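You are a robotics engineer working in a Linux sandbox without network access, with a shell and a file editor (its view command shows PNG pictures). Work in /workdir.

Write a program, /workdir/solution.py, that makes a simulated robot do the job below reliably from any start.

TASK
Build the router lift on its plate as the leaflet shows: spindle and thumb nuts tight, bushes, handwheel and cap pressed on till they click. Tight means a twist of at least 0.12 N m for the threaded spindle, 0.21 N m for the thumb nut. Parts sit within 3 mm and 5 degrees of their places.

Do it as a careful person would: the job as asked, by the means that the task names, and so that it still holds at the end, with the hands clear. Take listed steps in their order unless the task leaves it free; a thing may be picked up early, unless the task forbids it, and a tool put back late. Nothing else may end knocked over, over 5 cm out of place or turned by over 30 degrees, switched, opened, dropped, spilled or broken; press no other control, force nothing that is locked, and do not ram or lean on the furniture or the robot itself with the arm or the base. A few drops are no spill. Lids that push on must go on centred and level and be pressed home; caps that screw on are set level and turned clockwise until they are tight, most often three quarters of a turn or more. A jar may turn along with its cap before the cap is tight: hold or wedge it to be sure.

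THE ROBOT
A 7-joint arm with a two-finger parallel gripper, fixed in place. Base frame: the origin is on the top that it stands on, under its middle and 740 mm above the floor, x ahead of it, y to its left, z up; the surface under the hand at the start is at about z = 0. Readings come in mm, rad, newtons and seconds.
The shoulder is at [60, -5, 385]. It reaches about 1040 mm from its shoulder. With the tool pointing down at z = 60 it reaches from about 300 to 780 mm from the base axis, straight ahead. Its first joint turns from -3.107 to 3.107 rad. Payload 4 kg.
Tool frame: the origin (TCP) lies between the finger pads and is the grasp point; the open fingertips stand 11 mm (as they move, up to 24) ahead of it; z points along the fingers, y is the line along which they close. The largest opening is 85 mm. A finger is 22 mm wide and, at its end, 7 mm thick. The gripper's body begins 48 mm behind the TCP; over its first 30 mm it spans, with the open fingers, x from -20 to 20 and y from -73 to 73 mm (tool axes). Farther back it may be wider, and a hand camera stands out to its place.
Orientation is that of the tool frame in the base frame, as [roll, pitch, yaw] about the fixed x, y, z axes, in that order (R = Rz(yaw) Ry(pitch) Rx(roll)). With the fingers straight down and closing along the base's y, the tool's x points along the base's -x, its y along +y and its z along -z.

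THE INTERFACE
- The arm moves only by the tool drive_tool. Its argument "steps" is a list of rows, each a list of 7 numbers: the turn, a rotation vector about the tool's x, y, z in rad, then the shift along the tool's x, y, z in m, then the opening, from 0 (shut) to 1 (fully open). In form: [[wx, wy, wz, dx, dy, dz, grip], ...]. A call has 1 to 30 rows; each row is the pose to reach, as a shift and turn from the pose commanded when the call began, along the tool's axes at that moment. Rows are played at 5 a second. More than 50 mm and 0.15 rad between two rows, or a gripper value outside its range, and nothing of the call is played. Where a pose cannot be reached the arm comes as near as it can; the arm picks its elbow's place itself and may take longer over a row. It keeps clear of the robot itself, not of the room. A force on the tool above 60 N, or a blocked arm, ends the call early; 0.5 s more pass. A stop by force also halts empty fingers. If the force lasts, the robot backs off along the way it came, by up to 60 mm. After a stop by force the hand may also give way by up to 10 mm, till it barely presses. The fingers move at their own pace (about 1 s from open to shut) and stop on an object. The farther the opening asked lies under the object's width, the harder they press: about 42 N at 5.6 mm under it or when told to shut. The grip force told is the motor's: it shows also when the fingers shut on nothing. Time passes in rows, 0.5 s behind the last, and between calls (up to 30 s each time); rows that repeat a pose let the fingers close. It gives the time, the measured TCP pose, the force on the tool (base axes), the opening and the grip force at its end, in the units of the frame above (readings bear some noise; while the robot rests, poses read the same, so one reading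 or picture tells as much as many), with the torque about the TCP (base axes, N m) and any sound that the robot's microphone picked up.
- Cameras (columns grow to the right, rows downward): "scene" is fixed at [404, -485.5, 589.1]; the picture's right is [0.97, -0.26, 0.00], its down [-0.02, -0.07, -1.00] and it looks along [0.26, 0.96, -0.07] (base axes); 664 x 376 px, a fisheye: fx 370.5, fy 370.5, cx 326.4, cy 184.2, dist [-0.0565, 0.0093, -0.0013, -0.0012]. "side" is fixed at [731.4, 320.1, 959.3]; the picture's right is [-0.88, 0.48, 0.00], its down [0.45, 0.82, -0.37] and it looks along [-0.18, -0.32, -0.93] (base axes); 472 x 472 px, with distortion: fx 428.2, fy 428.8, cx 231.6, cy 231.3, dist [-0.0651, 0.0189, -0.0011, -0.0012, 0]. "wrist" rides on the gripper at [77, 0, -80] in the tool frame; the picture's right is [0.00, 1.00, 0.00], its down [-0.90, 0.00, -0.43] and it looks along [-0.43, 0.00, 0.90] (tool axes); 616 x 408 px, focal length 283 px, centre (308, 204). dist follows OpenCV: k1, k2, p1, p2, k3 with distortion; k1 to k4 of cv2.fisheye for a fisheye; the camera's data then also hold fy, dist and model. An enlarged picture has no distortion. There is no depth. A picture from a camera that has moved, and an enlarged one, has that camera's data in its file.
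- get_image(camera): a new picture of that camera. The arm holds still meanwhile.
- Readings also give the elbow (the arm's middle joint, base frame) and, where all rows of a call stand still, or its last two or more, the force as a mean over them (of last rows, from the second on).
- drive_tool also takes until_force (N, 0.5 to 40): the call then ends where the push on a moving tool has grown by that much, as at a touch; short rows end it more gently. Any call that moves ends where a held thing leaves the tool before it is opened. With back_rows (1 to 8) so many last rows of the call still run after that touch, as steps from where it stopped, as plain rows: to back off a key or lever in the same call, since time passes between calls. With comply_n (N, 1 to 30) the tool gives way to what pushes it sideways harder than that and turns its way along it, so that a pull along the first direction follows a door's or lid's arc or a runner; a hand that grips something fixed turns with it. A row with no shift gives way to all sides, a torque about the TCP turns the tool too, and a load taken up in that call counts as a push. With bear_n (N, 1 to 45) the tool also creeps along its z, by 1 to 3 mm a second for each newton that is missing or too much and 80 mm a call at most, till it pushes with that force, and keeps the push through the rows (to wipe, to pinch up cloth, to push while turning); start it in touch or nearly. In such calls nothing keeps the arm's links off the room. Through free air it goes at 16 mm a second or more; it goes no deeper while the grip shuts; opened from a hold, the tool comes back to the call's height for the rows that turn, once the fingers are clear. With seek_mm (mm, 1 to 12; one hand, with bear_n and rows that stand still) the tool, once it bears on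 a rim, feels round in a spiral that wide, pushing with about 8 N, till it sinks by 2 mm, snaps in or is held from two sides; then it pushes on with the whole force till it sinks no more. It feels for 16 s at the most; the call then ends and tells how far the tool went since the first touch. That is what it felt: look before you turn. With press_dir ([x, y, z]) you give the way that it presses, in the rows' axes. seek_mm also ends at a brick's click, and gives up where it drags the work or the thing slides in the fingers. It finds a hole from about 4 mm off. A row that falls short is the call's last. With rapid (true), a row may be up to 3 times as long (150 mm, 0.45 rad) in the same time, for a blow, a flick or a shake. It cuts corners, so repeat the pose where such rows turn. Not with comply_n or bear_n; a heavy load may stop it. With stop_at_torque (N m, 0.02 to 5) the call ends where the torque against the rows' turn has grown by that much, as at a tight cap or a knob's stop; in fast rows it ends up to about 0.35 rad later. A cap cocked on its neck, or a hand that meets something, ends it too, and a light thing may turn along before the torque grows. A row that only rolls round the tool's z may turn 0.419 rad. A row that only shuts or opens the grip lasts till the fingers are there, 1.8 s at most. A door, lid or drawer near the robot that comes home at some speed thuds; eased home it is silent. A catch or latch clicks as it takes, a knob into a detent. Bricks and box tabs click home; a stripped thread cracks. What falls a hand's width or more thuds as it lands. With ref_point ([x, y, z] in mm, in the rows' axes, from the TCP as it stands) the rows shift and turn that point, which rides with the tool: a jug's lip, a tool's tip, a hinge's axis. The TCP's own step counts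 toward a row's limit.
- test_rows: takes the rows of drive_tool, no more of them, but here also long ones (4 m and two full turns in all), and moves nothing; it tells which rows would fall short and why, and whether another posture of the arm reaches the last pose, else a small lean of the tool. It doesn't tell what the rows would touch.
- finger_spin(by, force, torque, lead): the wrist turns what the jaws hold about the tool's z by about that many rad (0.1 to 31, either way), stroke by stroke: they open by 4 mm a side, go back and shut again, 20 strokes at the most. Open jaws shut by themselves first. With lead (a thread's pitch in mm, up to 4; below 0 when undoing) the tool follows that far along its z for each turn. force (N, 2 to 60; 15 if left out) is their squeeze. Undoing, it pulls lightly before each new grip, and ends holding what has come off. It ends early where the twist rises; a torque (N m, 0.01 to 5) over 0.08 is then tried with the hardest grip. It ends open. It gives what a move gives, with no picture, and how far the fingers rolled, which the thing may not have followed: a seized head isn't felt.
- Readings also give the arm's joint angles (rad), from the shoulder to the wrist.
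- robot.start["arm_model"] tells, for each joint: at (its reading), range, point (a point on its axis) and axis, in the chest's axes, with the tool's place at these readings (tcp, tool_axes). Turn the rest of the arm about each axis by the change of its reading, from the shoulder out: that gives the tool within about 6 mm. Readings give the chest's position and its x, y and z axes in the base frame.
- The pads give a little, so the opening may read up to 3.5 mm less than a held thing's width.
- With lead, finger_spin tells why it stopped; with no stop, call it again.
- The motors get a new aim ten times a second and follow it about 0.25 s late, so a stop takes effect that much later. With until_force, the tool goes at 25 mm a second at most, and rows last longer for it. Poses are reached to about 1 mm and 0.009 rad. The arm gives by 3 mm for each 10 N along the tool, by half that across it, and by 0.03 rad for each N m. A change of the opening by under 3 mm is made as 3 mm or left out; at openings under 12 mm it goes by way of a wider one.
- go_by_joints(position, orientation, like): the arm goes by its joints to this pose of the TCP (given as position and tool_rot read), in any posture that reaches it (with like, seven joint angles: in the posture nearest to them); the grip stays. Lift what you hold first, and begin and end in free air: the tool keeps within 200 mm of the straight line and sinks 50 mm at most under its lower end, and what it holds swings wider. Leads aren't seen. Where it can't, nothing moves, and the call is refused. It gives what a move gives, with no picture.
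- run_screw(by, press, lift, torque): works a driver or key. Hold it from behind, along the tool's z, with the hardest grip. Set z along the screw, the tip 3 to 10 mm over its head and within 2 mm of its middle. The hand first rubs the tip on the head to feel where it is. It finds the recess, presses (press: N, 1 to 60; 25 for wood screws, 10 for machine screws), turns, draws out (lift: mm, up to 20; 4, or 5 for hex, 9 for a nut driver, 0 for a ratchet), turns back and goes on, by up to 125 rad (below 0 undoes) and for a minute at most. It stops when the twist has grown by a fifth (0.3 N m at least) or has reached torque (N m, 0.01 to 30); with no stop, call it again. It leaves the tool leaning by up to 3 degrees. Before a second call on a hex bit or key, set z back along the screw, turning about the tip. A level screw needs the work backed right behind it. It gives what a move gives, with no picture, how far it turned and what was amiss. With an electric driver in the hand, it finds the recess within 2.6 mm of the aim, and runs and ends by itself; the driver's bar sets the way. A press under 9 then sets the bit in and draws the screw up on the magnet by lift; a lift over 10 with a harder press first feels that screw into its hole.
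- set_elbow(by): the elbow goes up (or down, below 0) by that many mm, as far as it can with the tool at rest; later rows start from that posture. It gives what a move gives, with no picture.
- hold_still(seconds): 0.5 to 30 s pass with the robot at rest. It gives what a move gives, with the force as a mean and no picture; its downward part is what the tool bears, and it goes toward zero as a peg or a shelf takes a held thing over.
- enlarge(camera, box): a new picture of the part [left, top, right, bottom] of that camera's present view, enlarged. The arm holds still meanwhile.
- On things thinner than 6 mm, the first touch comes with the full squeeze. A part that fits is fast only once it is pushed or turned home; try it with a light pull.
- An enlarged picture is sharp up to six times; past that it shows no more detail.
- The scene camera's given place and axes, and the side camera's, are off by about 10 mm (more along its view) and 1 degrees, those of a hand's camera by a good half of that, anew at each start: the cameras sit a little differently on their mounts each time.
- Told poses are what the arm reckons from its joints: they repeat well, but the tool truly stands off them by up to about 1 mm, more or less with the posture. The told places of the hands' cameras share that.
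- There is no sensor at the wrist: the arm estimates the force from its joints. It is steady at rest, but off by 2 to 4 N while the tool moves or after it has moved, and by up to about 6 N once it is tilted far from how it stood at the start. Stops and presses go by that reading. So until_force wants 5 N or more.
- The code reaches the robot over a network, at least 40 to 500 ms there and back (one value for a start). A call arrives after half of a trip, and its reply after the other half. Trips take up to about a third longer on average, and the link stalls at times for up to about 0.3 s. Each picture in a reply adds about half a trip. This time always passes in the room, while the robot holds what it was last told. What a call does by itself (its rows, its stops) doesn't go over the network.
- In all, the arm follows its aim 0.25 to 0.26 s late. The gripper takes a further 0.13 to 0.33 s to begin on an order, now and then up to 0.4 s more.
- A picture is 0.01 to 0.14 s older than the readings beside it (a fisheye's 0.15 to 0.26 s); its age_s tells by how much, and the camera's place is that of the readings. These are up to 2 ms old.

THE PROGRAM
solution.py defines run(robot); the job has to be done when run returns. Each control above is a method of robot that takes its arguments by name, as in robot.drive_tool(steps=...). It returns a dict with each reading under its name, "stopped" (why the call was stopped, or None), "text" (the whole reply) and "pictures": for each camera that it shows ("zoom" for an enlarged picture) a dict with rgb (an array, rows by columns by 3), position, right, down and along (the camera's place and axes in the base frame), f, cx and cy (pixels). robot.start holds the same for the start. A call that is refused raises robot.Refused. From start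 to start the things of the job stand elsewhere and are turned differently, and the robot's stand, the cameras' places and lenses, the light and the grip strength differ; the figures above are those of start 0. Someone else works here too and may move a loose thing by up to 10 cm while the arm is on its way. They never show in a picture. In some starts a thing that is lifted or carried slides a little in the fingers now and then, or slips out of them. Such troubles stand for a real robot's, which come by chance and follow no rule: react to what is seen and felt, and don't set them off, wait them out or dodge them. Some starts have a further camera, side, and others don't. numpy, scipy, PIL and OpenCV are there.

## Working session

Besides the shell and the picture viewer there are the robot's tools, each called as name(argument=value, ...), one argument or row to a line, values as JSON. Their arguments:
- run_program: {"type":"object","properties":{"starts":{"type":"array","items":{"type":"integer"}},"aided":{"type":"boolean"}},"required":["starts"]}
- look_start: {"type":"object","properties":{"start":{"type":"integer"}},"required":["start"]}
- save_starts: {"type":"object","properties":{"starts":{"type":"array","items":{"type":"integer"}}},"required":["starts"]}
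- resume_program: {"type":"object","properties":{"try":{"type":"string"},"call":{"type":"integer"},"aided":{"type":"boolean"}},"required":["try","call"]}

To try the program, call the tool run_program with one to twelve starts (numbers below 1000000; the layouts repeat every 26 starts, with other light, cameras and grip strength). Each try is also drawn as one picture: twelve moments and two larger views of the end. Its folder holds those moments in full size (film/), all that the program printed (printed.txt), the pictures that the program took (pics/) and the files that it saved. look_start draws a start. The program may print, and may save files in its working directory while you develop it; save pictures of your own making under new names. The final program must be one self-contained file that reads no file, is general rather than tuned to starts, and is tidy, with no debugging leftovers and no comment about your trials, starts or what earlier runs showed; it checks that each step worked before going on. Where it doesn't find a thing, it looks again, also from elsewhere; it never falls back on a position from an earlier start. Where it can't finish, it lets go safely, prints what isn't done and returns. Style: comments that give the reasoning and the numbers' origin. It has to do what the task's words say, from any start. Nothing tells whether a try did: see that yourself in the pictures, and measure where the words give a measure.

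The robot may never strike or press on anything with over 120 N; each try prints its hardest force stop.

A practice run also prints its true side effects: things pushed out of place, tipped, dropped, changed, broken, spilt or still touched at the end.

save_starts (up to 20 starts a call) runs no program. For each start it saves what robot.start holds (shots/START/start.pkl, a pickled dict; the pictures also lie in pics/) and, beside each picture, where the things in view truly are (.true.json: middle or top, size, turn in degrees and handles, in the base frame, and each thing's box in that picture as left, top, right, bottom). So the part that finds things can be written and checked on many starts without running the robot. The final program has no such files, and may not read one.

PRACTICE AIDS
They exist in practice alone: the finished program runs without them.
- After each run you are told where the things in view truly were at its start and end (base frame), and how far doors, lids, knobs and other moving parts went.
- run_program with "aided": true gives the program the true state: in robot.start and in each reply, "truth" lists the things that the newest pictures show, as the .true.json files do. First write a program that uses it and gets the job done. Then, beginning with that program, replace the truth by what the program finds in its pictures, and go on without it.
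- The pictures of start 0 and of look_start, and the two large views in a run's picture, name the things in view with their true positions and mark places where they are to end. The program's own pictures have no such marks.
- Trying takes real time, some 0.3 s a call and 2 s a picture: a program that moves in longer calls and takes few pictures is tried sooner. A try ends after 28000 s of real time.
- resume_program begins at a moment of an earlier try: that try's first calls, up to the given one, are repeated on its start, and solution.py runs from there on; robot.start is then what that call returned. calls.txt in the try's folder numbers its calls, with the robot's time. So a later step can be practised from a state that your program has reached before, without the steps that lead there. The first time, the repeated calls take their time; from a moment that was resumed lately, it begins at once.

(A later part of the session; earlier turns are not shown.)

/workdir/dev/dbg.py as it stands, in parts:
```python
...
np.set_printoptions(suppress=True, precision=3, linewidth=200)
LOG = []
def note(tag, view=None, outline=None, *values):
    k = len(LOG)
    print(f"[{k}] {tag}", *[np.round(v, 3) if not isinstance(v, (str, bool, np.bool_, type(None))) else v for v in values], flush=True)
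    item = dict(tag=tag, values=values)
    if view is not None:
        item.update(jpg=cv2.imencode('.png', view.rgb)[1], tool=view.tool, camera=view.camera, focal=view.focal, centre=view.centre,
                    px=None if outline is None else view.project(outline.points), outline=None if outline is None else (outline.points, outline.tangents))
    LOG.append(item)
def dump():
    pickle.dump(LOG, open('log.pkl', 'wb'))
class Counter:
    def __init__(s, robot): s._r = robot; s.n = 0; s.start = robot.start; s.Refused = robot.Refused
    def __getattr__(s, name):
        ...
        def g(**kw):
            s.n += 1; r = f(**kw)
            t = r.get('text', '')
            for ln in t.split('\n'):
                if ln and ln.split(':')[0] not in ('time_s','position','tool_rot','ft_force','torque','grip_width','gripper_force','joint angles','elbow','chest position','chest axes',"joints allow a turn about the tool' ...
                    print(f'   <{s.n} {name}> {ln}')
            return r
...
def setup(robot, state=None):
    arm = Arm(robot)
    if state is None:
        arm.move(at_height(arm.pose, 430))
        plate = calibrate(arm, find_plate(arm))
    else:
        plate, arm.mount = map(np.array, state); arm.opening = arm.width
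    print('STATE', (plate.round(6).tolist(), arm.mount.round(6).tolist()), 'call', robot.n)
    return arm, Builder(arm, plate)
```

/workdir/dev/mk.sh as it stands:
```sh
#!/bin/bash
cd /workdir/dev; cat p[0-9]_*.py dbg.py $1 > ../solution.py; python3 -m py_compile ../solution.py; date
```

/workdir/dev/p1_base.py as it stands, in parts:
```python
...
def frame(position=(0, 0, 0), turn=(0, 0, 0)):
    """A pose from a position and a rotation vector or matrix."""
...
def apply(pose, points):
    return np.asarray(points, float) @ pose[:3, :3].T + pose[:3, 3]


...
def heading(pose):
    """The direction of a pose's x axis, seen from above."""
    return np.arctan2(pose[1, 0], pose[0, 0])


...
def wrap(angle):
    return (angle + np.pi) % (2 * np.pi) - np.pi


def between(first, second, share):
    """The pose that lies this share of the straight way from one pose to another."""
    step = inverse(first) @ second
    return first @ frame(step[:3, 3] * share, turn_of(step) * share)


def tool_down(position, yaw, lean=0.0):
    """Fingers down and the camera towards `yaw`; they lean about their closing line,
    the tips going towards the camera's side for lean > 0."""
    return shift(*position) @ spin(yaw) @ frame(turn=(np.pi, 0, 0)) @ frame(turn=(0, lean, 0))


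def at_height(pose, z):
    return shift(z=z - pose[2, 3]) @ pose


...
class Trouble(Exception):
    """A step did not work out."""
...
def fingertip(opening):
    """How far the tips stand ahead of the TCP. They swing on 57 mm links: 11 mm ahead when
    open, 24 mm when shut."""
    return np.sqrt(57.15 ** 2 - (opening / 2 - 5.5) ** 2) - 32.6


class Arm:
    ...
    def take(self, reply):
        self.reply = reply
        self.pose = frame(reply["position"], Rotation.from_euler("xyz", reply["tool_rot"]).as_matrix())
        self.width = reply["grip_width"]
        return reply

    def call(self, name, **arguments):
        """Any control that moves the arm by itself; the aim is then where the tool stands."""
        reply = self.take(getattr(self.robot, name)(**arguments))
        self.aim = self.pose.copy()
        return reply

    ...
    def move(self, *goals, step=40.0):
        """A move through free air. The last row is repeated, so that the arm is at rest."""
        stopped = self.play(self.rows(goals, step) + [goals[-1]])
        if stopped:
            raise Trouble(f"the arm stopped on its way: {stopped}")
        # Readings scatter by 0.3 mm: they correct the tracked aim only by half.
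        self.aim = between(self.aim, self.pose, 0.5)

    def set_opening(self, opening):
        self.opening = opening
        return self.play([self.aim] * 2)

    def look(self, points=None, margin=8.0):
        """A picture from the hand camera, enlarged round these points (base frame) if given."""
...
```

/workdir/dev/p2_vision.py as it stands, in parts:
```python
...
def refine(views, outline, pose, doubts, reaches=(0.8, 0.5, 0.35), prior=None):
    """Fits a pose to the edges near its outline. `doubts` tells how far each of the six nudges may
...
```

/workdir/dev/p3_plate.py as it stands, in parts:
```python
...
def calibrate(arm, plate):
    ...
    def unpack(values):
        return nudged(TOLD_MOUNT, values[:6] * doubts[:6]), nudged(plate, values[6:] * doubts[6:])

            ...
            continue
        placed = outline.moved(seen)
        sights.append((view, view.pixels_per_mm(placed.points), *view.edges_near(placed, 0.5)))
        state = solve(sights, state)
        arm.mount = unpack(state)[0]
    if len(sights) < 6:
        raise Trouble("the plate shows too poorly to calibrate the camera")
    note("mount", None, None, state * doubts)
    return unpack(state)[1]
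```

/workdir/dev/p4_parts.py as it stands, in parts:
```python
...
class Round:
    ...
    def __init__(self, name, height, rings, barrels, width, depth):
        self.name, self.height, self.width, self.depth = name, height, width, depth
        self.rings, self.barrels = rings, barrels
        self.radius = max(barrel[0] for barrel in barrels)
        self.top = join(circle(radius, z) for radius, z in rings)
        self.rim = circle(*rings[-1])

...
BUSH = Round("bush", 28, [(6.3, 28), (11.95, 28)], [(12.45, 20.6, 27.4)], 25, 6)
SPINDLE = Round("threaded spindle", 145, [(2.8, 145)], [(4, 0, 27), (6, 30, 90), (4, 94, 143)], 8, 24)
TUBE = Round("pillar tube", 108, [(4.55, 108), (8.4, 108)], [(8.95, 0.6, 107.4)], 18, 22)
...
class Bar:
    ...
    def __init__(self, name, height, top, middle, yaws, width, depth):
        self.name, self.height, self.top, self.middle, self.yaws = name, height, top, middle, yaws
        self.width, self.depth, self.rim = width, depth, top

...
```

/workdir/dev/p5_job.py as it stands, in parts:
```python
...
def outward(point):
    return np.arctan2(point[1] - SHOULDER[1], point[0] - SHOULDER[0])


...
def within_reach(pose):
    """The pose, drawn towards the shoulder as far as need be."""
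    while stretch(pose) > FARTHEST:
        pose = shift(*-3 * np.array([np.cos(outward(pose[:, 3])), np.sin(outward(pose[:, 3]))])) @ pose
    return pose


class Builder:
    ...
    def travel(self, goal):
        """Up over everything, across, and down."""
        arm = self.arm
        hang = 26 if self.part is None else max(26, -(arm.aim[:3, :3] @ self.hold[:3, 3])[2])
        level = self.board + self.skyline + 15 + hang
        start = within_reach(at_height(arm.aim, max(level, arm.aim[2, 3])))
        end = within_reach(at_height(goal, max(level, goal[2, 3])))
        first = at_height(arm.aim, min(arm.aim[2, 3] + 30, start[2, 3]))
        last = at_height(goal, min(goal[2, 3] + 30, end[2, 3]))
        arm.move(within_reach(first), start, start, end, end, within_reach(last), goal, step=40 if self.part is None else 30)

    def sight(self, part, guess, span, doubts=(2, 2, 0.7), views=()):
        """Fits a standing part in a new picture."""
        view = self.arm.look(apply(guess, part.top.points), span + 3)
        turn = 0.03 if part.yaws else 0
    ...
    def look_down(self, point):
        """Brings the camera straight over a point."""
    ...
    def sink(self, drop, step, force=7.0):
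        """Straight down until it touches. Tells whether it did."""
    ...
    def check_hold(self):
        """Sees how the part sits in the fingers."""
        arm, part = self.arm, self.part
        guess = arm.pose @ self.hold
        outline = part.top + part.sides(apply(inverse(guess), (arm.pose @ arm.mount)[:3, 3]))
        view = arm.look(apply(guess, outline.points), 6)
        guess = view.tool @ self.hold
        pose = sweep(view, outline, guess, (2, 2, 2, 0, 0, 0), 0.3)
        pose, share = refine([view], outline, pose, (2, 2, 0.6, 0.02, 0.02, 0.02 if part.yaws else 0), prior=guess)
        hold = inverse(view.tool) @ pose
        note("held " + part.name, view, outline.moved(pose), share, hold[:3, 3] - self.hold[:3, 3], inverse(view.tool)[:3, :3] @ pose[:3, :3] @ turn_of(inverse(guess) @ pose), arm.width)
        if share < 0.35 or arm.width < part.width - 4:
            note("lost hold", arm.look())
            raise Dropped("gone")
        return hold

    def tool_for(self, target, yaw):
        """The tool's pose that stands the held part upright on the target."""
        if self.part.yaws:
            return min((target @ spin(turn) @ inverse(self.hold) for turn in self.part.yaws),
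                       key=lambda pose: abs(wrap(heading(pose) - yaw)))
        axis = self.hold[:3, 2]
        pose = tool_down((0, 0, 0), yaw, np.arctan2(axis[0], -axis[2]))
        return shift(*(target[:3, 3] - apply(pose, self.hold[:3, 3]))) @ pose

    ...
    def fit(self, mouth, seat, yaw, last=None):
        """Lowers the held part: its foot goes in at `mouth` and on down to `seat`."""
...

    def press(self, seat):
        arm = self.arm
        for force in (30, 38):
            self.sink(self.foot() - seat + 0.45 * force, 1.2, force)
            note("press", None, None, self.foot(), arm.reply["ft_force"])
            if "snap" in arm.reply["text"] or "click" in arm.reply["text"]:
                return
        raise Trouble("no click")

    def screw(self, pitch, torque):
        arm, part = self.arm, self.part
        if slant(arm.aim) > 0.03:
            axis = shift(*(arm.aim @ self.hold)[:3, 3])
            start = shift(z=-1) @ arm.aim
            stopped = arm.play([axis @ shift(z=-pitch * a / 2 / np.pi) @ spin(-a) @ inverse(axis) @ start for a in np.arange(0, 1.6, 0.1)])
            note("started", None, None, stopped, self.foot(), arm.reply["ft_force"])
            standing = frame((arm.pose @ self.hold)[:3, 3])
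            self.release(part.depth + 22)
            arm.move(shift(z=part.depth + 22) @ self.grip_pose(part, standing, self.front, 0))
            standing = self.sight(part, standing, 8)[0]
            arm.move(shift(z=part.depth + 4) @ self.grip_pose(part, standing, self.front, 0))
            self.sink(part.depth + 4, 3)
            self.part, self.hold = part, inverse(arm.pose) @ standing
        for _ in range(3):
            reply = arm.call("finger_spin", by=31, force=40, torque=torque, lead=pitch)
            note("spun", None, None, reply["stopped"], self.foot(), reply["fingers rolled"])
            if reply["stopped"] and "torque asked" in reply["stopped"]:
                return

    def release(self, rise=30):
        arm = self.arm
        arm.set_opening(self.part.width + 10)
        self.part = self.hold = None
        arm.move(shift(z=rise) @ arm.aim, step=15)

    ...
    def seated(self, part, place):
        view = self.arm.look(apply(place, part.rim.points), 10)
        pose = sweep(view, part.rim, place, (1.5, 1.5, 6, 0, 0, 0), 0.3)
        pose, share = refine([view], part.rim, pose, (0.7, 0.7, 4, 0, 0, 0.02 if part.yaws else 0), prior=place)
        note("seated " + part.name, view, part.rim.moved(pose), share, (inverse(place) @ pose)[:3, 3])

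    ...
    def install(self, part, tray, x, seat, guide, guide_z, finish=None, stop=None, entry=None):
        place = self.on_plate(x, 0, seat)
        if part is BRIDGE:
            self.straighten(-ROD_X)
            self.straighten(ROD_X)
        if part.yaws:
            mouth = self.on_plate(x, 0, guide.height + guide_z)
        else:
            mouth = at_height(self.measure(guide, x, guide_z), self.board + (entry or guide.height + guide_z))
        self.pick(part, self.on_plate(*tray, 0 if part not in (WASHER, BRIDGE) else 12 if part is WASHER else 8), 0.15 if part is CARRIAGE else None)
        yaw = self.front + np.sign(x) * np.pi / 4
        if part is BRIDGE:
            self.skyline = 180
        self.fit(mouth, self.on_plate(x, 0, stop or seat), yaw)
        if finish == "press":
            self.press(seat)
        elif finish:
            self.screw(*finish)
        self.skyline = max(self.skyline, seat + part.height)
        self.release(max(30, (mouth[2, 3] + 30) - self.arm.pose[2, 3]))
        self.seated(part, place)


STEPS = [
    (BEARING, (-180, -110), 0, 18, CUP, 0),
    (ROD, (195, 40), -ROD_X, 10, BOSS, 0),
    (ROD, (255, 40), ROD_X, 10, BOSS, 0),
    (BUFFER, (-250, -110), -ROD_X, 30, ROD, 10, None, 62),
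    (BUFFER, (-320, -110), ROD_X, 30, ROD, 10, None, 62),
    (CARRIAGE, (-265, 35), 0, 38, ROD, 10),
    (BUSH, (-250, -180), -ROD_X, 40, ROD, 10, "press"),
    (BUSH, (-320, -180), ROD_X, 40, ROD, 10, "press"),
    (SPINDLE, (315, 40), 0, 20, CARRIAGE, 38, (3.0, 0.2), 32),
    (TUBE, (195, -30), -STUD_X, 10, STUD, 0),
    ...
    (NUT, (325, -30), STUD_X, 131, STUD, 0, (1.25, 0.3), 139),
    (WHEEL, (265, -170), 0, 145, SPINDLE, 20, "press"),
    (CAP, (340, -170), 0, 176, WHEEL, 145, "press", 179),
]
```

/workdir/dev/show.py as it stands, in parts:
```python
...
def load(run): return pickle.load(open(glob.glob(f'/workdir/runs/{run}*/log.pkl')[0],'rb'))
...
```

```bash
cd /workdir/runs; ls 016_start5 016_start5/film; grep -h -B3 -A3 "heard" 016_start[026]/printed.txt | grep -v "^--" | cut -c1-150 | grep -E "heard|press|seat " ; grep -h -E "spun|started|finger_spin" 016_start[02]/printed.txt; python3 -c "
import pickle;s=pickle.load(open('/workdir/shots/1/start.pkl','rb'));import pprint;pprint.pprint(s['arm_model'],width=200,compact=True)"
```

```text
016_start5:
calls.txt
film
film.png
log.pkl
pics
printed.txt
solution.py

016_start5/film:
00_0s.png
01_23s.png
02_40s.png
03_58s.png
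04_77s.png
05_97s.png
06_124s.png
07_148s.png
08_179s.png
09_212s.png
10_249s.png
11_291s.png
[63] seat False 41.387 [ 0.598 -0.29 ] [-1.4 -0.1  7.8]
   <143 drive_tool> heard: snap
[64] press 37.986 [-5.6  0.9 31.1]
[72] seat False 41.731 [ 0.353 -0.61 ] [-1.9 -1.1  9.7]
   <162 drive_tool> heard: snap
[73] press 38.731 [0.4 0.  2.2]
[63] seat False 41.624 [0.77  0.569] [-1.3  1.4  4.6]
   <143 drive_tool> heard: snap
[64] press 38.122 [-7.2  1.7 28.9]
[72] seat True 41.923 [ 0.037 -0.467] [0.5 1.5 0.9]
   <162 drive_tool> heard: snap
[73] press 38.827 [ 0.9  1.  -0.4]
[63] seat False 41.937 [0.336 0.228] [-2.5  0.4  7.6]
   <143 drive_tool> heard: snap
[64] press 38.646 [-8.4  0.8 29.4]
[72] seat True 59.256 [0.474 0.383] [-0.4  1.2 -0.4]
   <162 drive_tool> heard: snap
[73] press 39.88 [-1.3  0.   0.6]
[82] started None 31.428 [-0.9  0.   7.6]
   <188 finger_spin> fingers rolled: 17.279
   <188 finger_spin> strokes: 6
[84] spun None 22.922 17.279
   <189 finger_spin> fingers rolled: 9.425
   <189 finger_spin> strokes: 6
[85] spun None 20.12 9.425
   <190 finger_spin> fingers rolled: 7.295
   <190 finger_spin> strokes: 7
   <190 finger_spin> stopped: it turns too hard, or the strokes slip, at about 0.15 N m
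[86] spun it turns too hard, or the strokes slip, at about 0.15 N m 18.62 7.295
   <181 finger_spin> fingers rolled: 16.93
   <181 finger_spin> strokes: 6
[82] spun None 22.972 16.93
   <182 finger_spin> fingers rolled: 12.566
   <182 finger_spin> strokes: 5
[83] spun None 18.775 12.566
   <183 finger_spin> fingers rolled: 3.56
   <183 finger_spin> strokes: 4
   <183 finger_spin> stopped: it turns too hard, or the strokes slip, at about 0.15 N m
[84] spun it turns too hard, or the strokes slip, at about 0.15 N m 18.361 3.56
{'at': [-0.00768, 0.64158, -0.66951, 1.54531, 0.42865, 1.10462, 2.38063],
 'axis': [[0.0, 0.0, 1.0], [0.0077, 1.0, 0.0], [-0.5985, 0.0046, -0.8011], [-0.4912, 0.7879, 0.3715], [-0.6479, -0.6155, 0.4488], [-0.6888, 0.725, 0.0], [-0.0005, -0.0005, 1.0]],
 'point': [[60.0, 0.0, -128.3], [60.0, -5.4, 0.0], [185.8, -12.7, 168.6], [308.6, -8.7, 339.5], [440.5, 124.6, 248.3], [509.0, 190.0, 200.8], [509.0, 190.2, 33.3]],
 'range': [[-3.05433, 3.05433], [-2.19911, 2.19911], [-3.05433, 3.05433], [0.03491, 2.53073], [-3.05433, 3.05433], [-2.04204, 2.04204], [-3.05433, 3.05433]],
 'slides': [False, False, False, False, False, False, False],
 'tcp': [509.1, 190.2, -108.7],
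 'tool_axes': [[-1.0, 0.0012, -0.0005], [0.0012, 1.0, 0.0005], [0.0005, 0.0005, -1.0]]}
```

View /workdir/runs/016_start5/film.png

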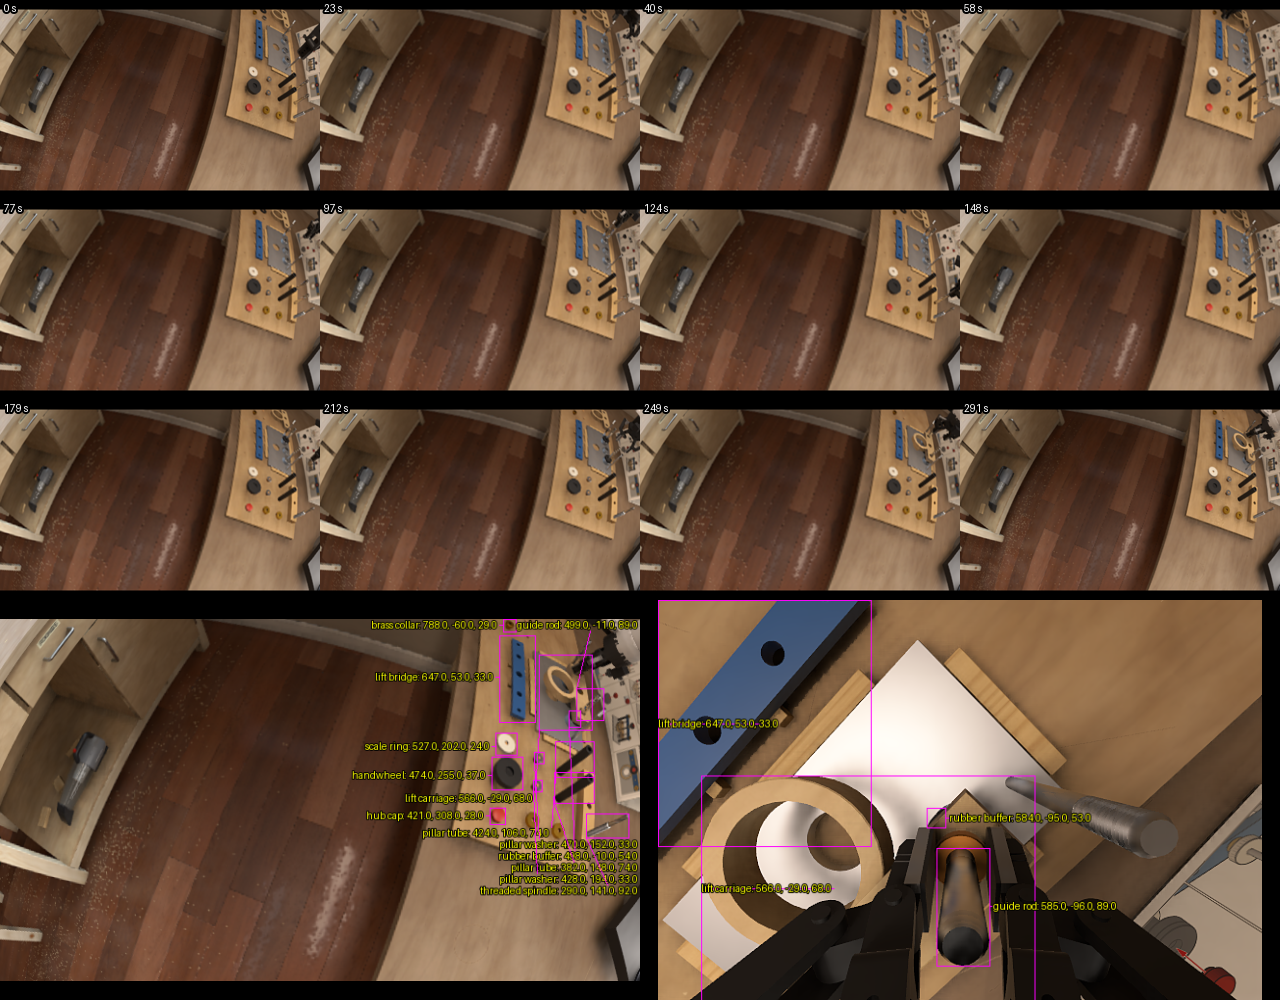

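```bash
cd /workdir/dev; python3 - <<'E'
s=open('dbg.py').read()
s=s.replace('''def note(tag''','''LOGF = None
def say(*a):
    global LOGF
    if LOGF is None: LOGF = open('log.txt', 'w')
    print(*a, file=LOGF, flush=True)
def note(tag''')
s=s.replace('''    print(f"[{k}] {tag}", *[np.round(v, 3) if not isinstance(v, (str, bool, np.bool_, type(None))) else v for v in values], flush=True)''','''    say(f"[{k}] c{CALLS[0]} {tag}", *[np.round(v, 3) if not isinstance(v, (str, bool, np.bool_, type(None))) else v for v in values])''')
s=s.replace("LOG = []","LOG = []\nCALLS = [0]")
s=s.replace("s.n += 1; r = f(**kw)","s.n += 1; CALLS[0] = s.n; r = f(**kw)")
s=s.replace("print(f'   <{s.n} {name}> {ln}')","say(f'   <{s.n} {name}> {ln}', r.get('joint angles', ''))")
s=s.replace("    print('STATE'","    say('STATE'")
s=s.replace("def __init__(s, robot): s._r = robot; s.n = 0;","def __init__(s, robot, n=0): s._r = robot; s.n = n;")
s=s.replace("cv2.imencode('.png', view.rgb)[1]","cv2.imencode('.jpg', view.rgb, [cv2.IMWRITE_JPEG_QUALITY, 98, cv2.IMWRITE_JPEG_SAMPLING_FACTOR, cv2.IMWRITE_JPEG_SAMPLING_FACTOR_444])[1]")
open('dbg.py','w').write(s)

s=open('p3_plate.py').read()
s=s.replace('''    return unpack(state)[1]
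''','''    plate = unpack(state)[1]
    return frame(plate[:3, 3], (0, 0, heading(plate)))
''')
open('p3_plate.py','w').write(s)

s=open('p1_base.py').read()
s=s.replace('''        self.width = reply["grip_width"]
''','''        self.width, self.joints = reply["grip_width"], reply["joint angles"]
''')
open('p1_base.py','w').write(s)

s=open('p5_job.py').read()
s=s.replace('''        arm.move(within_reach(first), start, start, end, end, within_reach(last), goal, step=40 if self.part is None else 30)
''','''        # The last joint can't go all the way round: it is at zero with the camera outward.
        roll = arm.joints[6] + wrap(heading(start) - outward(start[:, 3]) - arm.joints[6])
        turn = wrap(heading(end) - outward(end[:, 3])) - roll + wrap(outward(end[:, 3]) - outward(start[:, 3]))
        unturned = end @ frame(turn=end[2, :3] * -turn)
        across = [between(start, unturned, share) for share in (0, 0.25, 0.5, 0.75, 1)]
        across = [pose @ frame(turn=pose[2, :3] * turn * k / 4) for k, pose in enumerate(across)]
        arm.move(within_reach(first), start, *across, end, within_reach(last), goal, step=40 if self.part is None else 30)
''')
a=s.index('    def press('); b=s.index('    def screw(')
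s=s[:a]+'''    def press(self, part, place, yaw, opening):
        arm = self.arm
        arm.opening = opening
        top = apply(place, (0, 0, part.height + fingertip(opening)))
        arm.move(tool_down(top + (0, 0, 25), yaw), tool_down(top + (0, 0, 7), yaw), step=10)
        for force in (30, 40):
            self.sink(7 + 0.5 * force, 1.2, force)
            note("press", None, None, arm.pose[2, 3] - top[2], arm.reply["ft_force"], arm.width)
            clicked = "snap" in arm.reply["text"] or "click" in arm.reply["text"]
            arm.move(tool_down(top + (0, 0, 7), yaw), step=5)
            if clicked:
                return
        raise Trouble("no click")

'''+s[b:]
s=s.replace('''            if reply["stopped"] and "torque asked" in reply["stopped"]:
                return
''','''            if reply["stopped"]:
                return
''').replace("for _ in range(3):\n            reply = arm.call","for _ in range(6):\n            reply = arm.call")
a=s.index('        if finish == "press":'); b=s.index('STEPS = [')
s=s[:a]+'''        if isinstance(finish, tuple):
            self.screw(*finish)
        elif finish:
            self.release(part.depth + 10)
            self.press(part, place, yaw, finish)
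        self.skyline = max(self.skyline, seat + part.height)
        if self.part:
            self.arm.set_opening(part.width + 10)
            self.part = self.hold = None
        self.seated(part, place)


'''+s[b:]
s=s.replace('''        view = self.arm.look(apply(place, part.rim.points), 10)
''','''        arm = self.arm
        top = apply(place, (0, 0, part.height))
        yaw = heading(arm.aim) if part.yaws else self.front
        height = self.board + self.skyline + 42
        reach = 0.7 * (height + 80 - top[2]) - 77
        self.travel(tool_down((top[0] + reach * np.cos(yaw), top[1] + reach * np.sin(yaw), height), yaw))
        say("joints", arm.joints)
        if abs(arm.joints[2]) > 0.4:
            arm.call("set_elbow", by=80)
            say("joints", arm.joints)
        view = self.arm.look(apply(place, part.rim.points), 10)
''')
s=s.replace('''(1.5, 1.5, 6, 0, 0, 0), 0.3)
        pose, share = refine([view], part.rim, pose, (0.7, 0.7, 4, 0, 0, 0.02 if part.yaws else 0), prior=place)''','''(1.0, 1.0, 6, 0, 0, 0), 0.3)
        pose, share = refine([view], part.rim, pose, (0.3, 0.3, 4, 0, 0, 0.02 if part.yaws else 0), prior=place)''')
s=s.replace('ROD, 10, "press")','ROD, 10, 15, 42)').replace('SPINDLE, 20, "press")','SPINDLE, 20, 26, 147)').replace('"press", 179)','0.1, 178, 180)').replace("(3.0, 0.2)","(3.0, 0.17)")
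s=s.replace('''        if self.part.yaws:
            return min(''','''        if self.part.yaws:
            yaw = outward(target[:, 3])
            return min(''')
s=s.replace("(2, 2, 2, 0, 0, 0), 0.3)","(4, 1.5, 4, 0, 0, 0), 0.3)")
s=s.replace('''        self.fit(mouth,''','''        self.fit(mouth,''')
open('p5_job.py','w').write(s)
s=open('p4_parts.py').read()
s=s.replace("(4, 94, 143)], 8, 24)","(4, 94, 143)], 12, 66)")
open('p4_parts.py','w').write(s)
E
cat > t8.py <<'E'
def run(robot):
  robot=Counter(robot)
  t0=time.time()
  try:
    arm,b=setup(robot)
    for k,step in enumerate(STEPS):
        say('STEP',k,step[0].name,'call',robot.n,'t',arm.reply['time_s'],'real',round(time.time()-t0))
        for attempt in range(3):
            try:
                b.install(*step); break
            except Trouble as e:
                say('TROUBLE',e); print(k,step[0].name,e)
                note('trouble',arm.look())
                if 'left the tool' not in str(e) and 'gone' not in str(e): raise
                b.part=b.hold=None; arm.opening=60; p=arm.pose[:3,3].copy(); b.look_down(p); note('after drop',arm.look()); 
                note('after drop',arm.look(np.array([[p[0],p[1],30]]),60))
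    arm.move(at_height(arm.aim,330)); note('end',arm.look())
    print('DONE')
  except Trouble as e: print('FAILED',k,step[0].name,e)
  finally: dump()
E
./mk.sh t8.py
```

```text
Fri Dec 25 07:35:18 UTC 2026
```

run_program(
  starts=[1,4,5,6,8,9,10,11],
)

```text
start 1: the program ran to its end; ended at 252 s after 117 calls; force stops 0; side effects: none; picture: runs/017_start1/film.png
truly, at the start (base frame, mm): lift carriage middle [728.0, -170.0, 31.0], turned 135.0 degrees; lift bridge middle [647.0, 124.0, 33.0], turned 135.0 degrees; thrust bearing middle [746.0, -32.0, 26.0], turned 135.0 degrees; brass collar middle [788.0, 11.0, 29.0], turned 135.0 degrees; scale ring middle [527.0, 272.0, 24.0], turned 135.0 degrees; guide rod middle [375.0, 127.0, 79.0], turned 135.0 degrees; rubber buffer middle [795.0, -81.0, 24.0], turned 135.0 degrees; pillar tube middle [424.0, 177.0, 74.0], turned 135.0 degrees; pillar washer middle [470.0, 223.0, 33.0], turned 135.0 degrees; guide rod middle [332.0, 170.0, 79.0], turned 135.0 degrees; rubber buffer middle [845.0, -131.0, 24.0], turned 135.0 degrees; pillar tube middle [382.0, 219.0, 74.0], turned 135.0 degrees; pillar washer middle [428.0, 265.0, 33.0], turned 135.0 degrees; threaded spindle middle [290.0, 212.0, 92.0], turned 135.0 degrees; handwheel middle [474.0, 325.0, 37.0], turned 135.0 degrees; hub cap middle [421.0, 378.0, 28.0], turned 135.0 degrees
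truly, at the end (base frame, mm): lift carriage middle [779.0, -163.0, 31.0], turned 137.0 degrees; lift bridge middle [647.0, 124.0, 33.0], turned 135.0 degrees; thrust bearing middle [541.0, 17.0, 44.0], turned -178.0 degrees; brass collar middle [788.0, 11.0, 29.0], turned 135.0 degrees; scale ring middle [527.0, 272.0, 24.0], turned 135.0 degrees; guide rod middle [583.0, -25.0, 89.0], turned 113.0 degrees; rubber buffer middle [583.0, -26.0, 54.0], turned 140.0 degrees; pillar tube middle [424.0, 177.0, 74.0], turned 135.0 degrees; pillar washer middle [470.0, 223.0, 33.0], turned 135.0 degrees; guide rod middle [499.0, 60.0, 89.0], turned -167.0 degrees; rubber buffer middle [498.0, 60.0, 54.0], turned -127.0 degrees; pillar tube middle [382.0, 219.0, 74.0], turned 135.0 degrees; pillar washer middle [428.0, 265.0, 33.0], turned 135.0 degrees; threaded spindle middle [290.0, 212.0, 92.0], turned 135.0 degrees; handwheel middle [474.0, 325.0, 37.0], turned 135.0 degrees; hub cap middle [421.0, 378.0, 28.0], turned 135.0 degrees
5 carriage not there
FAILED 5 carriage not there

start 4: the program ran to its end; ended at 1352 s after 413 calls; force stops 0; side effects: none; picture: runs/017_start4/film.png
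truly, at the start (base frame, mm): lift carriage middle [728.0, -170.0, 31.0], turned 135.0 degrees; lift bridge middle [647.0, 124.0, 33.0], turned 135.0 degrees; thrust bearing middle [746.0, -32.0, 26.0], turned 135.0 degrees; brass collar middle [788.0, 11.0, 29.0], turned 135.0 degrees; scale ring middle [527.0, 272.0, 24.0], turned 135.0 degrees; guide rod middle [375.0, 127.0, 79.0], turned 135.0 degrees; rubber buffer middle [795.0, -81.0, 24.0], turned 135.0 degrees; pillar tube middle [424.0, 177.0, 74.0], turned 135.0 degrees; pillar washer middle [470.0, 223.0, 33.0], turned 135.0 degrees; guide rod middle [332.0, 170.0, 79.0], turned 135.0 degrees; rubber buffer middle [845.0, -131.0, 24.0], turned 135.0 degrees; pillar tube middle [382.0, 219.0, 74.0], turned 135.0 degrees; pillar washer middle [428.0, 265.0, 33.0], turned 135.0 degrees; threaded spindle middle [290.0, 212.0, 92.0], turned 135.0 degrees; handwheel middle [474.0, 325.0, 37.0], turned 135.0 degrees; hub cap middle [421.0, 378.0, 28.0], turned 135.0 degrees
truly, at the end (base frame, mm): lift carriage middle [566.0, 42.0, 69.0], turned 135.0 degrees; lift bridge middle [541.0, 17.0, 142.0], turned 135.0 degrees; thrust bearing middle [541.0, 18.0, 44.0], turned -180.0 degrees; brass collar middle [542.0, 18.0, 146.0], turned 180.0 degrees; scale ring middle [542.0, 18.0, 160.0], turned 150.0 degrees; guide rod middle [584.0, -25.0, 89.0], turned 112.0 degrees; rubber buffer middle [583.0, -25.0, 54.0], turned 141.0 degrees; pillar tube middle [616.0, -57.0, 83.0], turned 109.0 degrees; pillar washer middle [616.0, -57.0, 149.0], turned 111.0 degrees; guide rod middle [498.0, 60.0, 89.0], turned -166.0 degrees; rubber buffer middle [498.0, 60.0, 54.0], turned -117.0 degrees; pillar tube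 middle [467.0, 92.0, 83.0], turned -168.0 degrees; pillar washer middle [467.0, 92.0, 149.0], turned -153.0 degrees; threaded spindle middle [541.0, 17.0, 112.0], turned 145.0 degrees; handwheel middle [541.0, 17.0, 183.0], turned 142.0 degrees; hub cap middle [541.0, 17.0, 204.0], turned 134.0 degrees
DONE

start 5: the program ran to its end; ended at 1428 s after 454 calls; force stops 0; side effects: none; picture: runs/017_start5/film.png
truly, at the start (base frame, mm): lift carriage middle [728.0, -241.0, 31.0], turned 135.0 degrees; lift bridge middle [647.0, 53.0, 33.0], turned 135.0 degrees; thrust bearing middle [746.0, -103.0, 26.0], turned 135.0 degrees; brass collar middle [788.0, -60.0, 29.0], turned 135.0 degrees; scale ring middle [527.0, 202.0, 24.0], turned 135.0 degrees; guide rod middle [375.0, 57.0, 79.0], turned 135.0 degrees; rubber buffer middle [795.0, -152.0, 24.0], turned 135.0 degrees; pillar tube middle [424.0, 106.0, 74.0], turned 135.0 degrees; pillar washer middle [470.0, 152.0, 33.0], turned 135.0 degrees; guide rod middle [332.0, 99.0, 79.0], turned 135.0 degrees; rubber buffer middle [845.0, -202.0, 24.0], turned 135.0 degrees; pillar tube middle [382.0, 148.0, 74.0], turned 135.0 degrees; pillar washer middle [428.0, 194.0, 33.0], turned 135.0 degrees; threaded spindle middle [290.0, 141.0, 92.0], turned 135.0 degrees; handwheel middle [474.0, 255.0, 37.0], turned 135.0 degrees; hub cap middle [421.0, 308.0, 28.0], turned 135.0 degrees
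truly, at the end (base frame, mm): lift carriage middle [566.0, -29.0, 69.0], turned 135.0 degrees; lift bridge middle [541.0, -53.0, 142.0], turned 135.0 degrees; thrust bearing middle [541.0, -53.0, 44.0], turned -173.0 degrees; brass collar middle [542.0, -53.0, 146.0], turned -175.0 degrees; scale ring middle [542.0, -53.0, 160.0], turned 158.0 degrees; guide rod middle [584.0, -96.0, 89.0], turned 128.0 degrees; rubber buffer middle [584.0, -96.0, 54.0], turned 147.0 degrees; pillar tube middle [616.0, -127.0, 83.0], turned 118.0 degrees; pillar washer middle [616.0, -127.0, 149.0], turned 112.0 degrees; guide rod middle [499.0, -11.0, 89.0], turned -156.0 degrees; rubber buffer middle [499.0, -11.0, 54.0], turned -117.0 degrees; pillar tube middle [467.0, 21.0, 83.0], turned -157.0 degrees; pillar washer middle [466.0, 21.0, 149.0], turned -156.0 degrees; threaded spindle middle [542.0, -53.0, 112.0], turned 154.0 degrees; handwheel middle [542.0, -53.0, 183.0], turned 149.0 degrees; hub cap middle [542.0, -53.0, 204.0], turned 142.0 degrees
DONE

start 6: the program ran to its end; ended at 1302 s after 407 calls; force stops 0; side effects: none; picture: runs/017_start6/film.png
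truly, at the start (base frame, mm): lift carriage middle [728.0, -170.0, 31.0], turned 135.0 degrees; lift bridge middle [647.0, 124.0, 33.0], turned 135.0 degrees; thrust bearing middle [746.0, -32.0, 26.0], turned 135.0 degrees; brass collar middle [788.0, 11.0, 29.0], turned 135.0 degrees; scale ring middle [527.0, 272.0, 24.0], turned 135.0 degrees; guide rod middle [375.0, 127.0, 79.0], turned 135.0 degrees; rubber buffer middle [795.0, -81.0, 24.0], turned 135.0 degrees; pillar tube middle [424.0, 177.0, 74.0], turned 135.0 degrees; pillar washer middle [470.0, 223.0, 33.0], turned 135.0 degrees; guide rod middle [332.0, 170.0, 79.0], turned 135.0 degrees; rubber buffer middle [845.0, -131.0, 24.0], turned 135.0 degrees; pillar tube middle [382.0, 219.0, 74.0], turned 135.0 degrees; pillar washer middle [428.0, 265.0, 33.0], turned 135.0 degrees; threaded spindle middle [290.0, 212.0, 92.0], turned 135.0 degrees; handwheel middle [474.0, 325.0, 37.0], turned 135.0 degrees; hub cap middle [421.0, 378.0, 28.0], turned 135.0 degrees
truly, at the end (base frame, mm): lift carriage middle [566.0, 42.0, 69.0], turned 135.0 degrees; lift bridge middle [542.0, 18.0, 142.0], turned 135.0 degrees; thrust bearing middle [541.0, 18.0, 44.0], turned -178.0 degrees; brass collar middle [542.0, 18.0, 146.0], turned 179.0 degrees; scale ring middle [542.0, 18.0, 160.0], turned 149.0 degrees; guide rod middle [584.0, -25.0, 89.0], turned 112.0 degrees; rubber buffer middle [584.0, -25.0, 54.0], turned 140.0 degrees; pillar tube middle [615.0, -56.0, 83.0], turned 109.0 degrees; pillar washer middle [616.0, -57.0, 149.0], turned 114.0 degrees; guide rod middle [499.0, 61.0, 89.0], turned -166.0 degrees; rubber buffer middle [499.0, 61.0, 54.0], turned -127.0 degrees; pillar tube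 middle [467.0, 93.0, 83.0], turned -169.0 degrees; pillar washer middle [468.0, 92.0, 149.0], turned -168.0 degrees; threaded spindle middle [542.0, 18.0, 112.0], turned 144.0 degrees; handwheel middle [542.0, 18.0, 183.0], turned 143.0 degrees; hub cap middle [541.0, 18.0, 205.0], turned 133.0 degrees
19 hub cap no click
FAILED 19 hub cap no click

start 8: the program ran to its end; ended at 306 s after 138 calls; force stops 0; side effects: none; picture: runs/017_start8/film.png
truly, at the start (base frame, mm): lift carriage middle [728.0, -240.0, 31.0], turned 135.0 degrees; lift bridge middle [647.0, 53.0, 33.0], turned 135.0 degrees; thrust bearing middle [746.0, -102.0, 26.0], turned 135.0 degrees; brass collar middle [788.0, -60.0, 29.0], turned 135.0 degrees; scale ring middle [527.0, 202.0, 24.0], turned 135.0 degrees; guide rod middle [375.0, 57.0, 79.0], turned 135.0 degrees; rubber buffer middle [796.0, -152.0, 24.0], turned 135.0 degrees; pillar tube middle [424.0, 106.0, 74.0], turned 135.0 degrees; pillar washer middle [470.0, 152.0, 33.0], turned 135.0 degrees; guide rod middle [332.0, 99.0, 79.0], turned 135.0 degrees; rubber buffer middle [845.0, -201.0, 24.0], turned 135.0 degrees; pillar tube middle [382.0, 149.0, 74.0], turned 135.0 degrees; pillar washer middle [428.0, 195.0, 33.0], turned 135.0 degrees; threaded spindle middle [290.0, 142.0, 92.0], turned 135.0 degrees; handwheel middle [474.0, 255.0, 37.0], turned 135.0 degrees; hub cap middle [421.0, 308.0, 28.0], turned 135.0 degrees
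truly, at the end (base frame, mm): lift carriage middle [563.0, -29.0, 69.0], turned 136.0 degrees; lift bridge middle [647.0, 53.0, 33.0], turned 135.0 degrees; thrust bearing middle [541.0, -53.0, 44.0], turned -172.0 degrees; brass collar middle [788.0, -60.0, 29.0], turned 135.0 degrees; scale ring middle [527.0, 202.0, 24.0], turned 135.0 degrees; guide rod middle [584.0, -95.0, 89.0], turned 124.0 degrees; rubber buffer middle [584.0, -95.0, 54.0], turned 146.0 degrees; pillar tube middle [424.0, 106.0, 74.0], turned 135.0 degrees; pillar washer middle [470.0, 152.0, 33.0], turned 135.0 degrees; guide rod middle [498.0, -10.0, 89.0], turned -156.0 degrees; rubber buffer middle [498.0, -10.0, 54.0], turned -119.0 degrees; pillar tube middle [382.0, 149.0, 74.0], turned 135.0 degrees; pillar washer middle [428.0, 195.0, 33.0], turned 135.0 degrees; threaded spindle middle [290.0, 142.0, 92.0], turned 135.0 degrees; handwheel middle [474.0, 255.0, 37.0], turned 135.0 degrees; hub cap middle [421.0, 308.0, 28.0], turned 135.0 degrees
5 carriage gone
5 carriage not there
FAILED 5 carriage not there

start 9: the program ran to its end; ended at 1392 s after 441 calls; force stops 0; side effects: none; picture: runs/017_start9/film.png
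truly, at the start (base frame, mm): lift carriage middle [728.0, -170.0, 31.0], turned 135.0 degrees; lift bridge middle [647.0, 124.0, 33.0], turned 135.0 degrees; thrust bearing middle [746.0, -32.0, 26.0], turned 135.0 degrees; brass collar middle [788.0, 11.0, 29.0], turned 135.0 degrees; scale ring middle [527.0, 272.0, 24.0], turned 135.0 degrees; guide rod middle [375.0, 127.0, 79.0], turned 135.0 degrees; rubber buffer middle [796.0, -81.0, 24.0], turned 135.0 degrees; pillar tube middle [424.0, 177.0, 74.0], turned 135.0 degrees; pillar washer middle [470.0, 223.0, 33.0], turned 135.0 degrees; guide rod middle [332.0, 170.0, 79.0], turned 135.0 degrees; rubber buffer middle [845.0, -130.0, 24.0], turned 135.0 degrees; pillar tube middle [382.0, 219.0, 74.0], turned 135.0 degrees; pillar washer middle [428.0, 265.0, 33.0], turned 135.0 degrees; threaded spindle middle [290.0, 212.0, 92.0], turned 135.0 degrees; handwheel middle [474.0, 325.0, 37.0], turned 135.0 degrees; hub cap middle [421.0, 378.0, 28.0], turned 135.0 degrees
truly, at the end (base frame, mm): lift carriage middle [567.0, 42.0, 69.0], turned 135.0 degrees; lift bridge middle [542.0, 18.0, 142.0], turned 135.0 degrees; thrust bearing middle [542.0, 18.0, 44.0], turned -178.0 degrees; brass collar middle [543.0, 18.0, 146.0], turned -179.0 degrees; scale ring middle [543.0, 18.0, 160.0], turned 151.0 degrees; guide rod middle [584.0, -24.0, 89.0], turned 112.0 degrees; rubber buffer middle [584.0, -24.0, 54.0], turned 139.0 degrees; pillar tube middle [617.0, -56.0, 83.0], turned 111.0 degrees; pillar washer middle [616.0, -56.0, 149.0], turned 112.0 degrees; guide rod middle [500.0, 61.0, 89.0], turned -165.0 degrees; rubber buffer middle [499.0, 60.0, 54.0], turned -125.0 degrees; pillar tube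 middle [467.0, 92.0, 83.0], turned -168.0 degrees; pillar washer middle [467.0, 92.0, 149.0], turned -171.0 degrees; threaded spindle middle [542.0, 18.0, 112.0], turned 145.0 degrees; handwheel middle [542.0, 18.0, 183.0], turned 143.0 degrees; hub cap middle [542.0, 18.0, 204.0], turned 134.0 degrees
DONE

start 10: the program ran to its end; ended at 112 s after 69 calls; force stops 0; side effects: rl thrust is still touched; picture: runs/017_start10/film.png
truly, at the start (base frame, mm): lift carriage middle [728.0, -241.0, 31.0], turned 135.0 degrees; lift bridge middle [647.0, 53.0, 33.0], turned 135.0 degrees; thrust bearing middle [746.0, -103.0, 26.0], turned 135.0 degrees; brass collar middle [788.0, -60.0, 29.0], turned 135.0 degrees; scale ring middle [527.0, 202.0, 24.0], turned 135.0 degrees; guide rod middle [375.0, 57.0, 79.0], turned 135.0 degrees; rubber buffer middle [795.0, -152.0, 24.0], turned 135.0 degrees; pillar tube middle [424.0, 106.0, 74.0], turned 135.0 degrees; pillar washer middle [470.0, 152.0, 33.0], turned 135.0 degrees; guide rod middle [332.0, 99.0, 79.0], turned 135.0 degrees; rubber buffer middle [845.0, -202.0, 24.0], turned 135.0 degrees; pillar tube middle [382.0, 148.0, 74.0], turned 135.0 degrees; pillar washer middle [428.0, 194.0, 33.0], turned 135.0 degrees; threaded spindle middle [290.0, 141.0, 92.0], turned 135.0 degrees; handwheel middle [474.0, 255.0, 37.0], turned 135.0 degrees; hub cap middle [421.0, 308.0, 28.0], turned 135.0 degrees
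truly, at the end (base frame, mm): lift carriage middle [728.0, -241.0, 31.0], turned 135.0 degrees; lift bridge middle [647.0, 53.0, 33.0], turned 135.0 degrees; thrust bearing middle [544.0, -53.0, 47.0], turned -174.0 degrees; brass collar middle [788.0, -60.0, 29.0], turned 135.0 degrees; scale ring middle [527.0, 202.0, 24.0], turned 135.0 degrees; guide rod middle [375.0, 57.0, 79.0], turned 135.0 degrees; rubber buffer middle [796.0, -152.0, 24.0], turned 135.0 degrees; pillar tube middle [424.0, 106.0, 74.0], turned 135.0 degrees; pillar washer middle [470.0, 152.0, 33.0], turned 135.0 degrees; guide rod middle [332.0, 99.0, 79.0], turned 135.0 degrees; rubber buffer middle [845.0, -202.0, 24.0], turned 135.0 degrees; pillar tube middle [382.0, 148.0, 74.0], turned 135.0 degrees; pillar washer middle [428.0, 194.0, 33.0], turned 135.0 degrees; threaded spindle middle [290.0, 141.0, 92.0], turned 135.0 degrees; handwheel middle [474.0, 255.0, 37.0], turned 135.0 degrees; hub cap middle [421.0, 308.0, 28.0], turned 135.0 degrees
0 thrust bearing no way in
FAILED 0 thrust bearing no way in

start 11: the program ran to its end; ended at 96 s after 52 calls; force stops 0; side effects: none; picture: runs/017_start11/film.png
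truly, at the start (base frame, mm): lift carriage middle [728.0, -170.0, 31.0], turned 135.0 degrees; lift bridge middle [647.0, 124.0, 33.0], turned 135.0 degrees; thrust bearing middle [746.0, -32.0, 26.0], turned 135.0 degrees; brass collar middle [788.0, 11.0, 29.0], turned 135.0 degrees; scale ring middle [527.0, 272.0, 24.0], turned 135.0 degrees; guide rod middle [375.0, 127.0, 79.0], turned 135.0 degrees; rubber buffer middle [796.0, -81.0, 24.0], turned 135.0 degrees; pillar tube middle [424.0, 177.0, 74.0], turned 135.0 degrees; pillar washer middle [470.0, 223.0, 33.0], turned 135.0 degrees; guide rod middle [332.0, 170.0, 79.0], turned 135.0 degrees; rubber buffer middle [845.0, -130.0, 24.0], turned 135.0 degrees; pillar tube middle [382.0, 219.0, 74.0], turned 135.0 degrees; pillar washer middle [428.0, 265.0, 33.0], turned 135.0 degrees; threaded spindle middle [290.0, 212.0, 92.0], turned 135.0 degrees; handwheel middle [474.0, 325.0, 37.0], turned 135.0 degrees; hub cap middle [421.0, 378.0, 28.0], turned 135.0 degrees
truly, at the end (base frame, mm): lift carriage middle [728.0, -170.0, 31.0], turned 135.0 degrees; lift bridge middle [647.0, 124.0, 33.0], turned 135.0 degrees; thrust bearing middle [542.0, 17.0, 44.0], turned 178.0 degrees; brass collar middle [788.0, 11.0, 29.0], turned 135.0 degrees; scale ring middle [527.0, 272.0, 24.0], turned 135.0 degrees; guide rod middle [375.0, 127.0, 79.0], turned 135.0 degrees; rubber buffer middle [796.0, -81.0, 24.0], turned 135.0 degrees; pillar tube middle [424.0, 177.0, 74.0], turned 135.0 degrees; pillar washer middle [470.0, 223.0, 33.0], turned 135.0 degrees; guide rod middle [332.0, 170.0, 79.0], turned 135.0 degrees; rubber buffer middle [845.0, -131.0, 24.0], turned 135.0 degrees; pillar tube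 middle [382.0, 219.0, 74.0], turned 135.0 degrees; pillar washer middle [428.0, 265.0, 33.0], turned 135.0 degrees; threaded spindle middle [290.0, 212.0, 92.0], turned 135.0 degrees; handwheel middle [474.0, 325.0, 37.0], turned 135.0 degrees; hub cap middle [421.0, 378.0, 28.0], turned 135.0 degrees
0 thrust bearing stopped in row 2: the held thing left the tool; the commanded pose is now the measured one
0 thrust bearing not there
FAILED 0 thrust bearing not there
```

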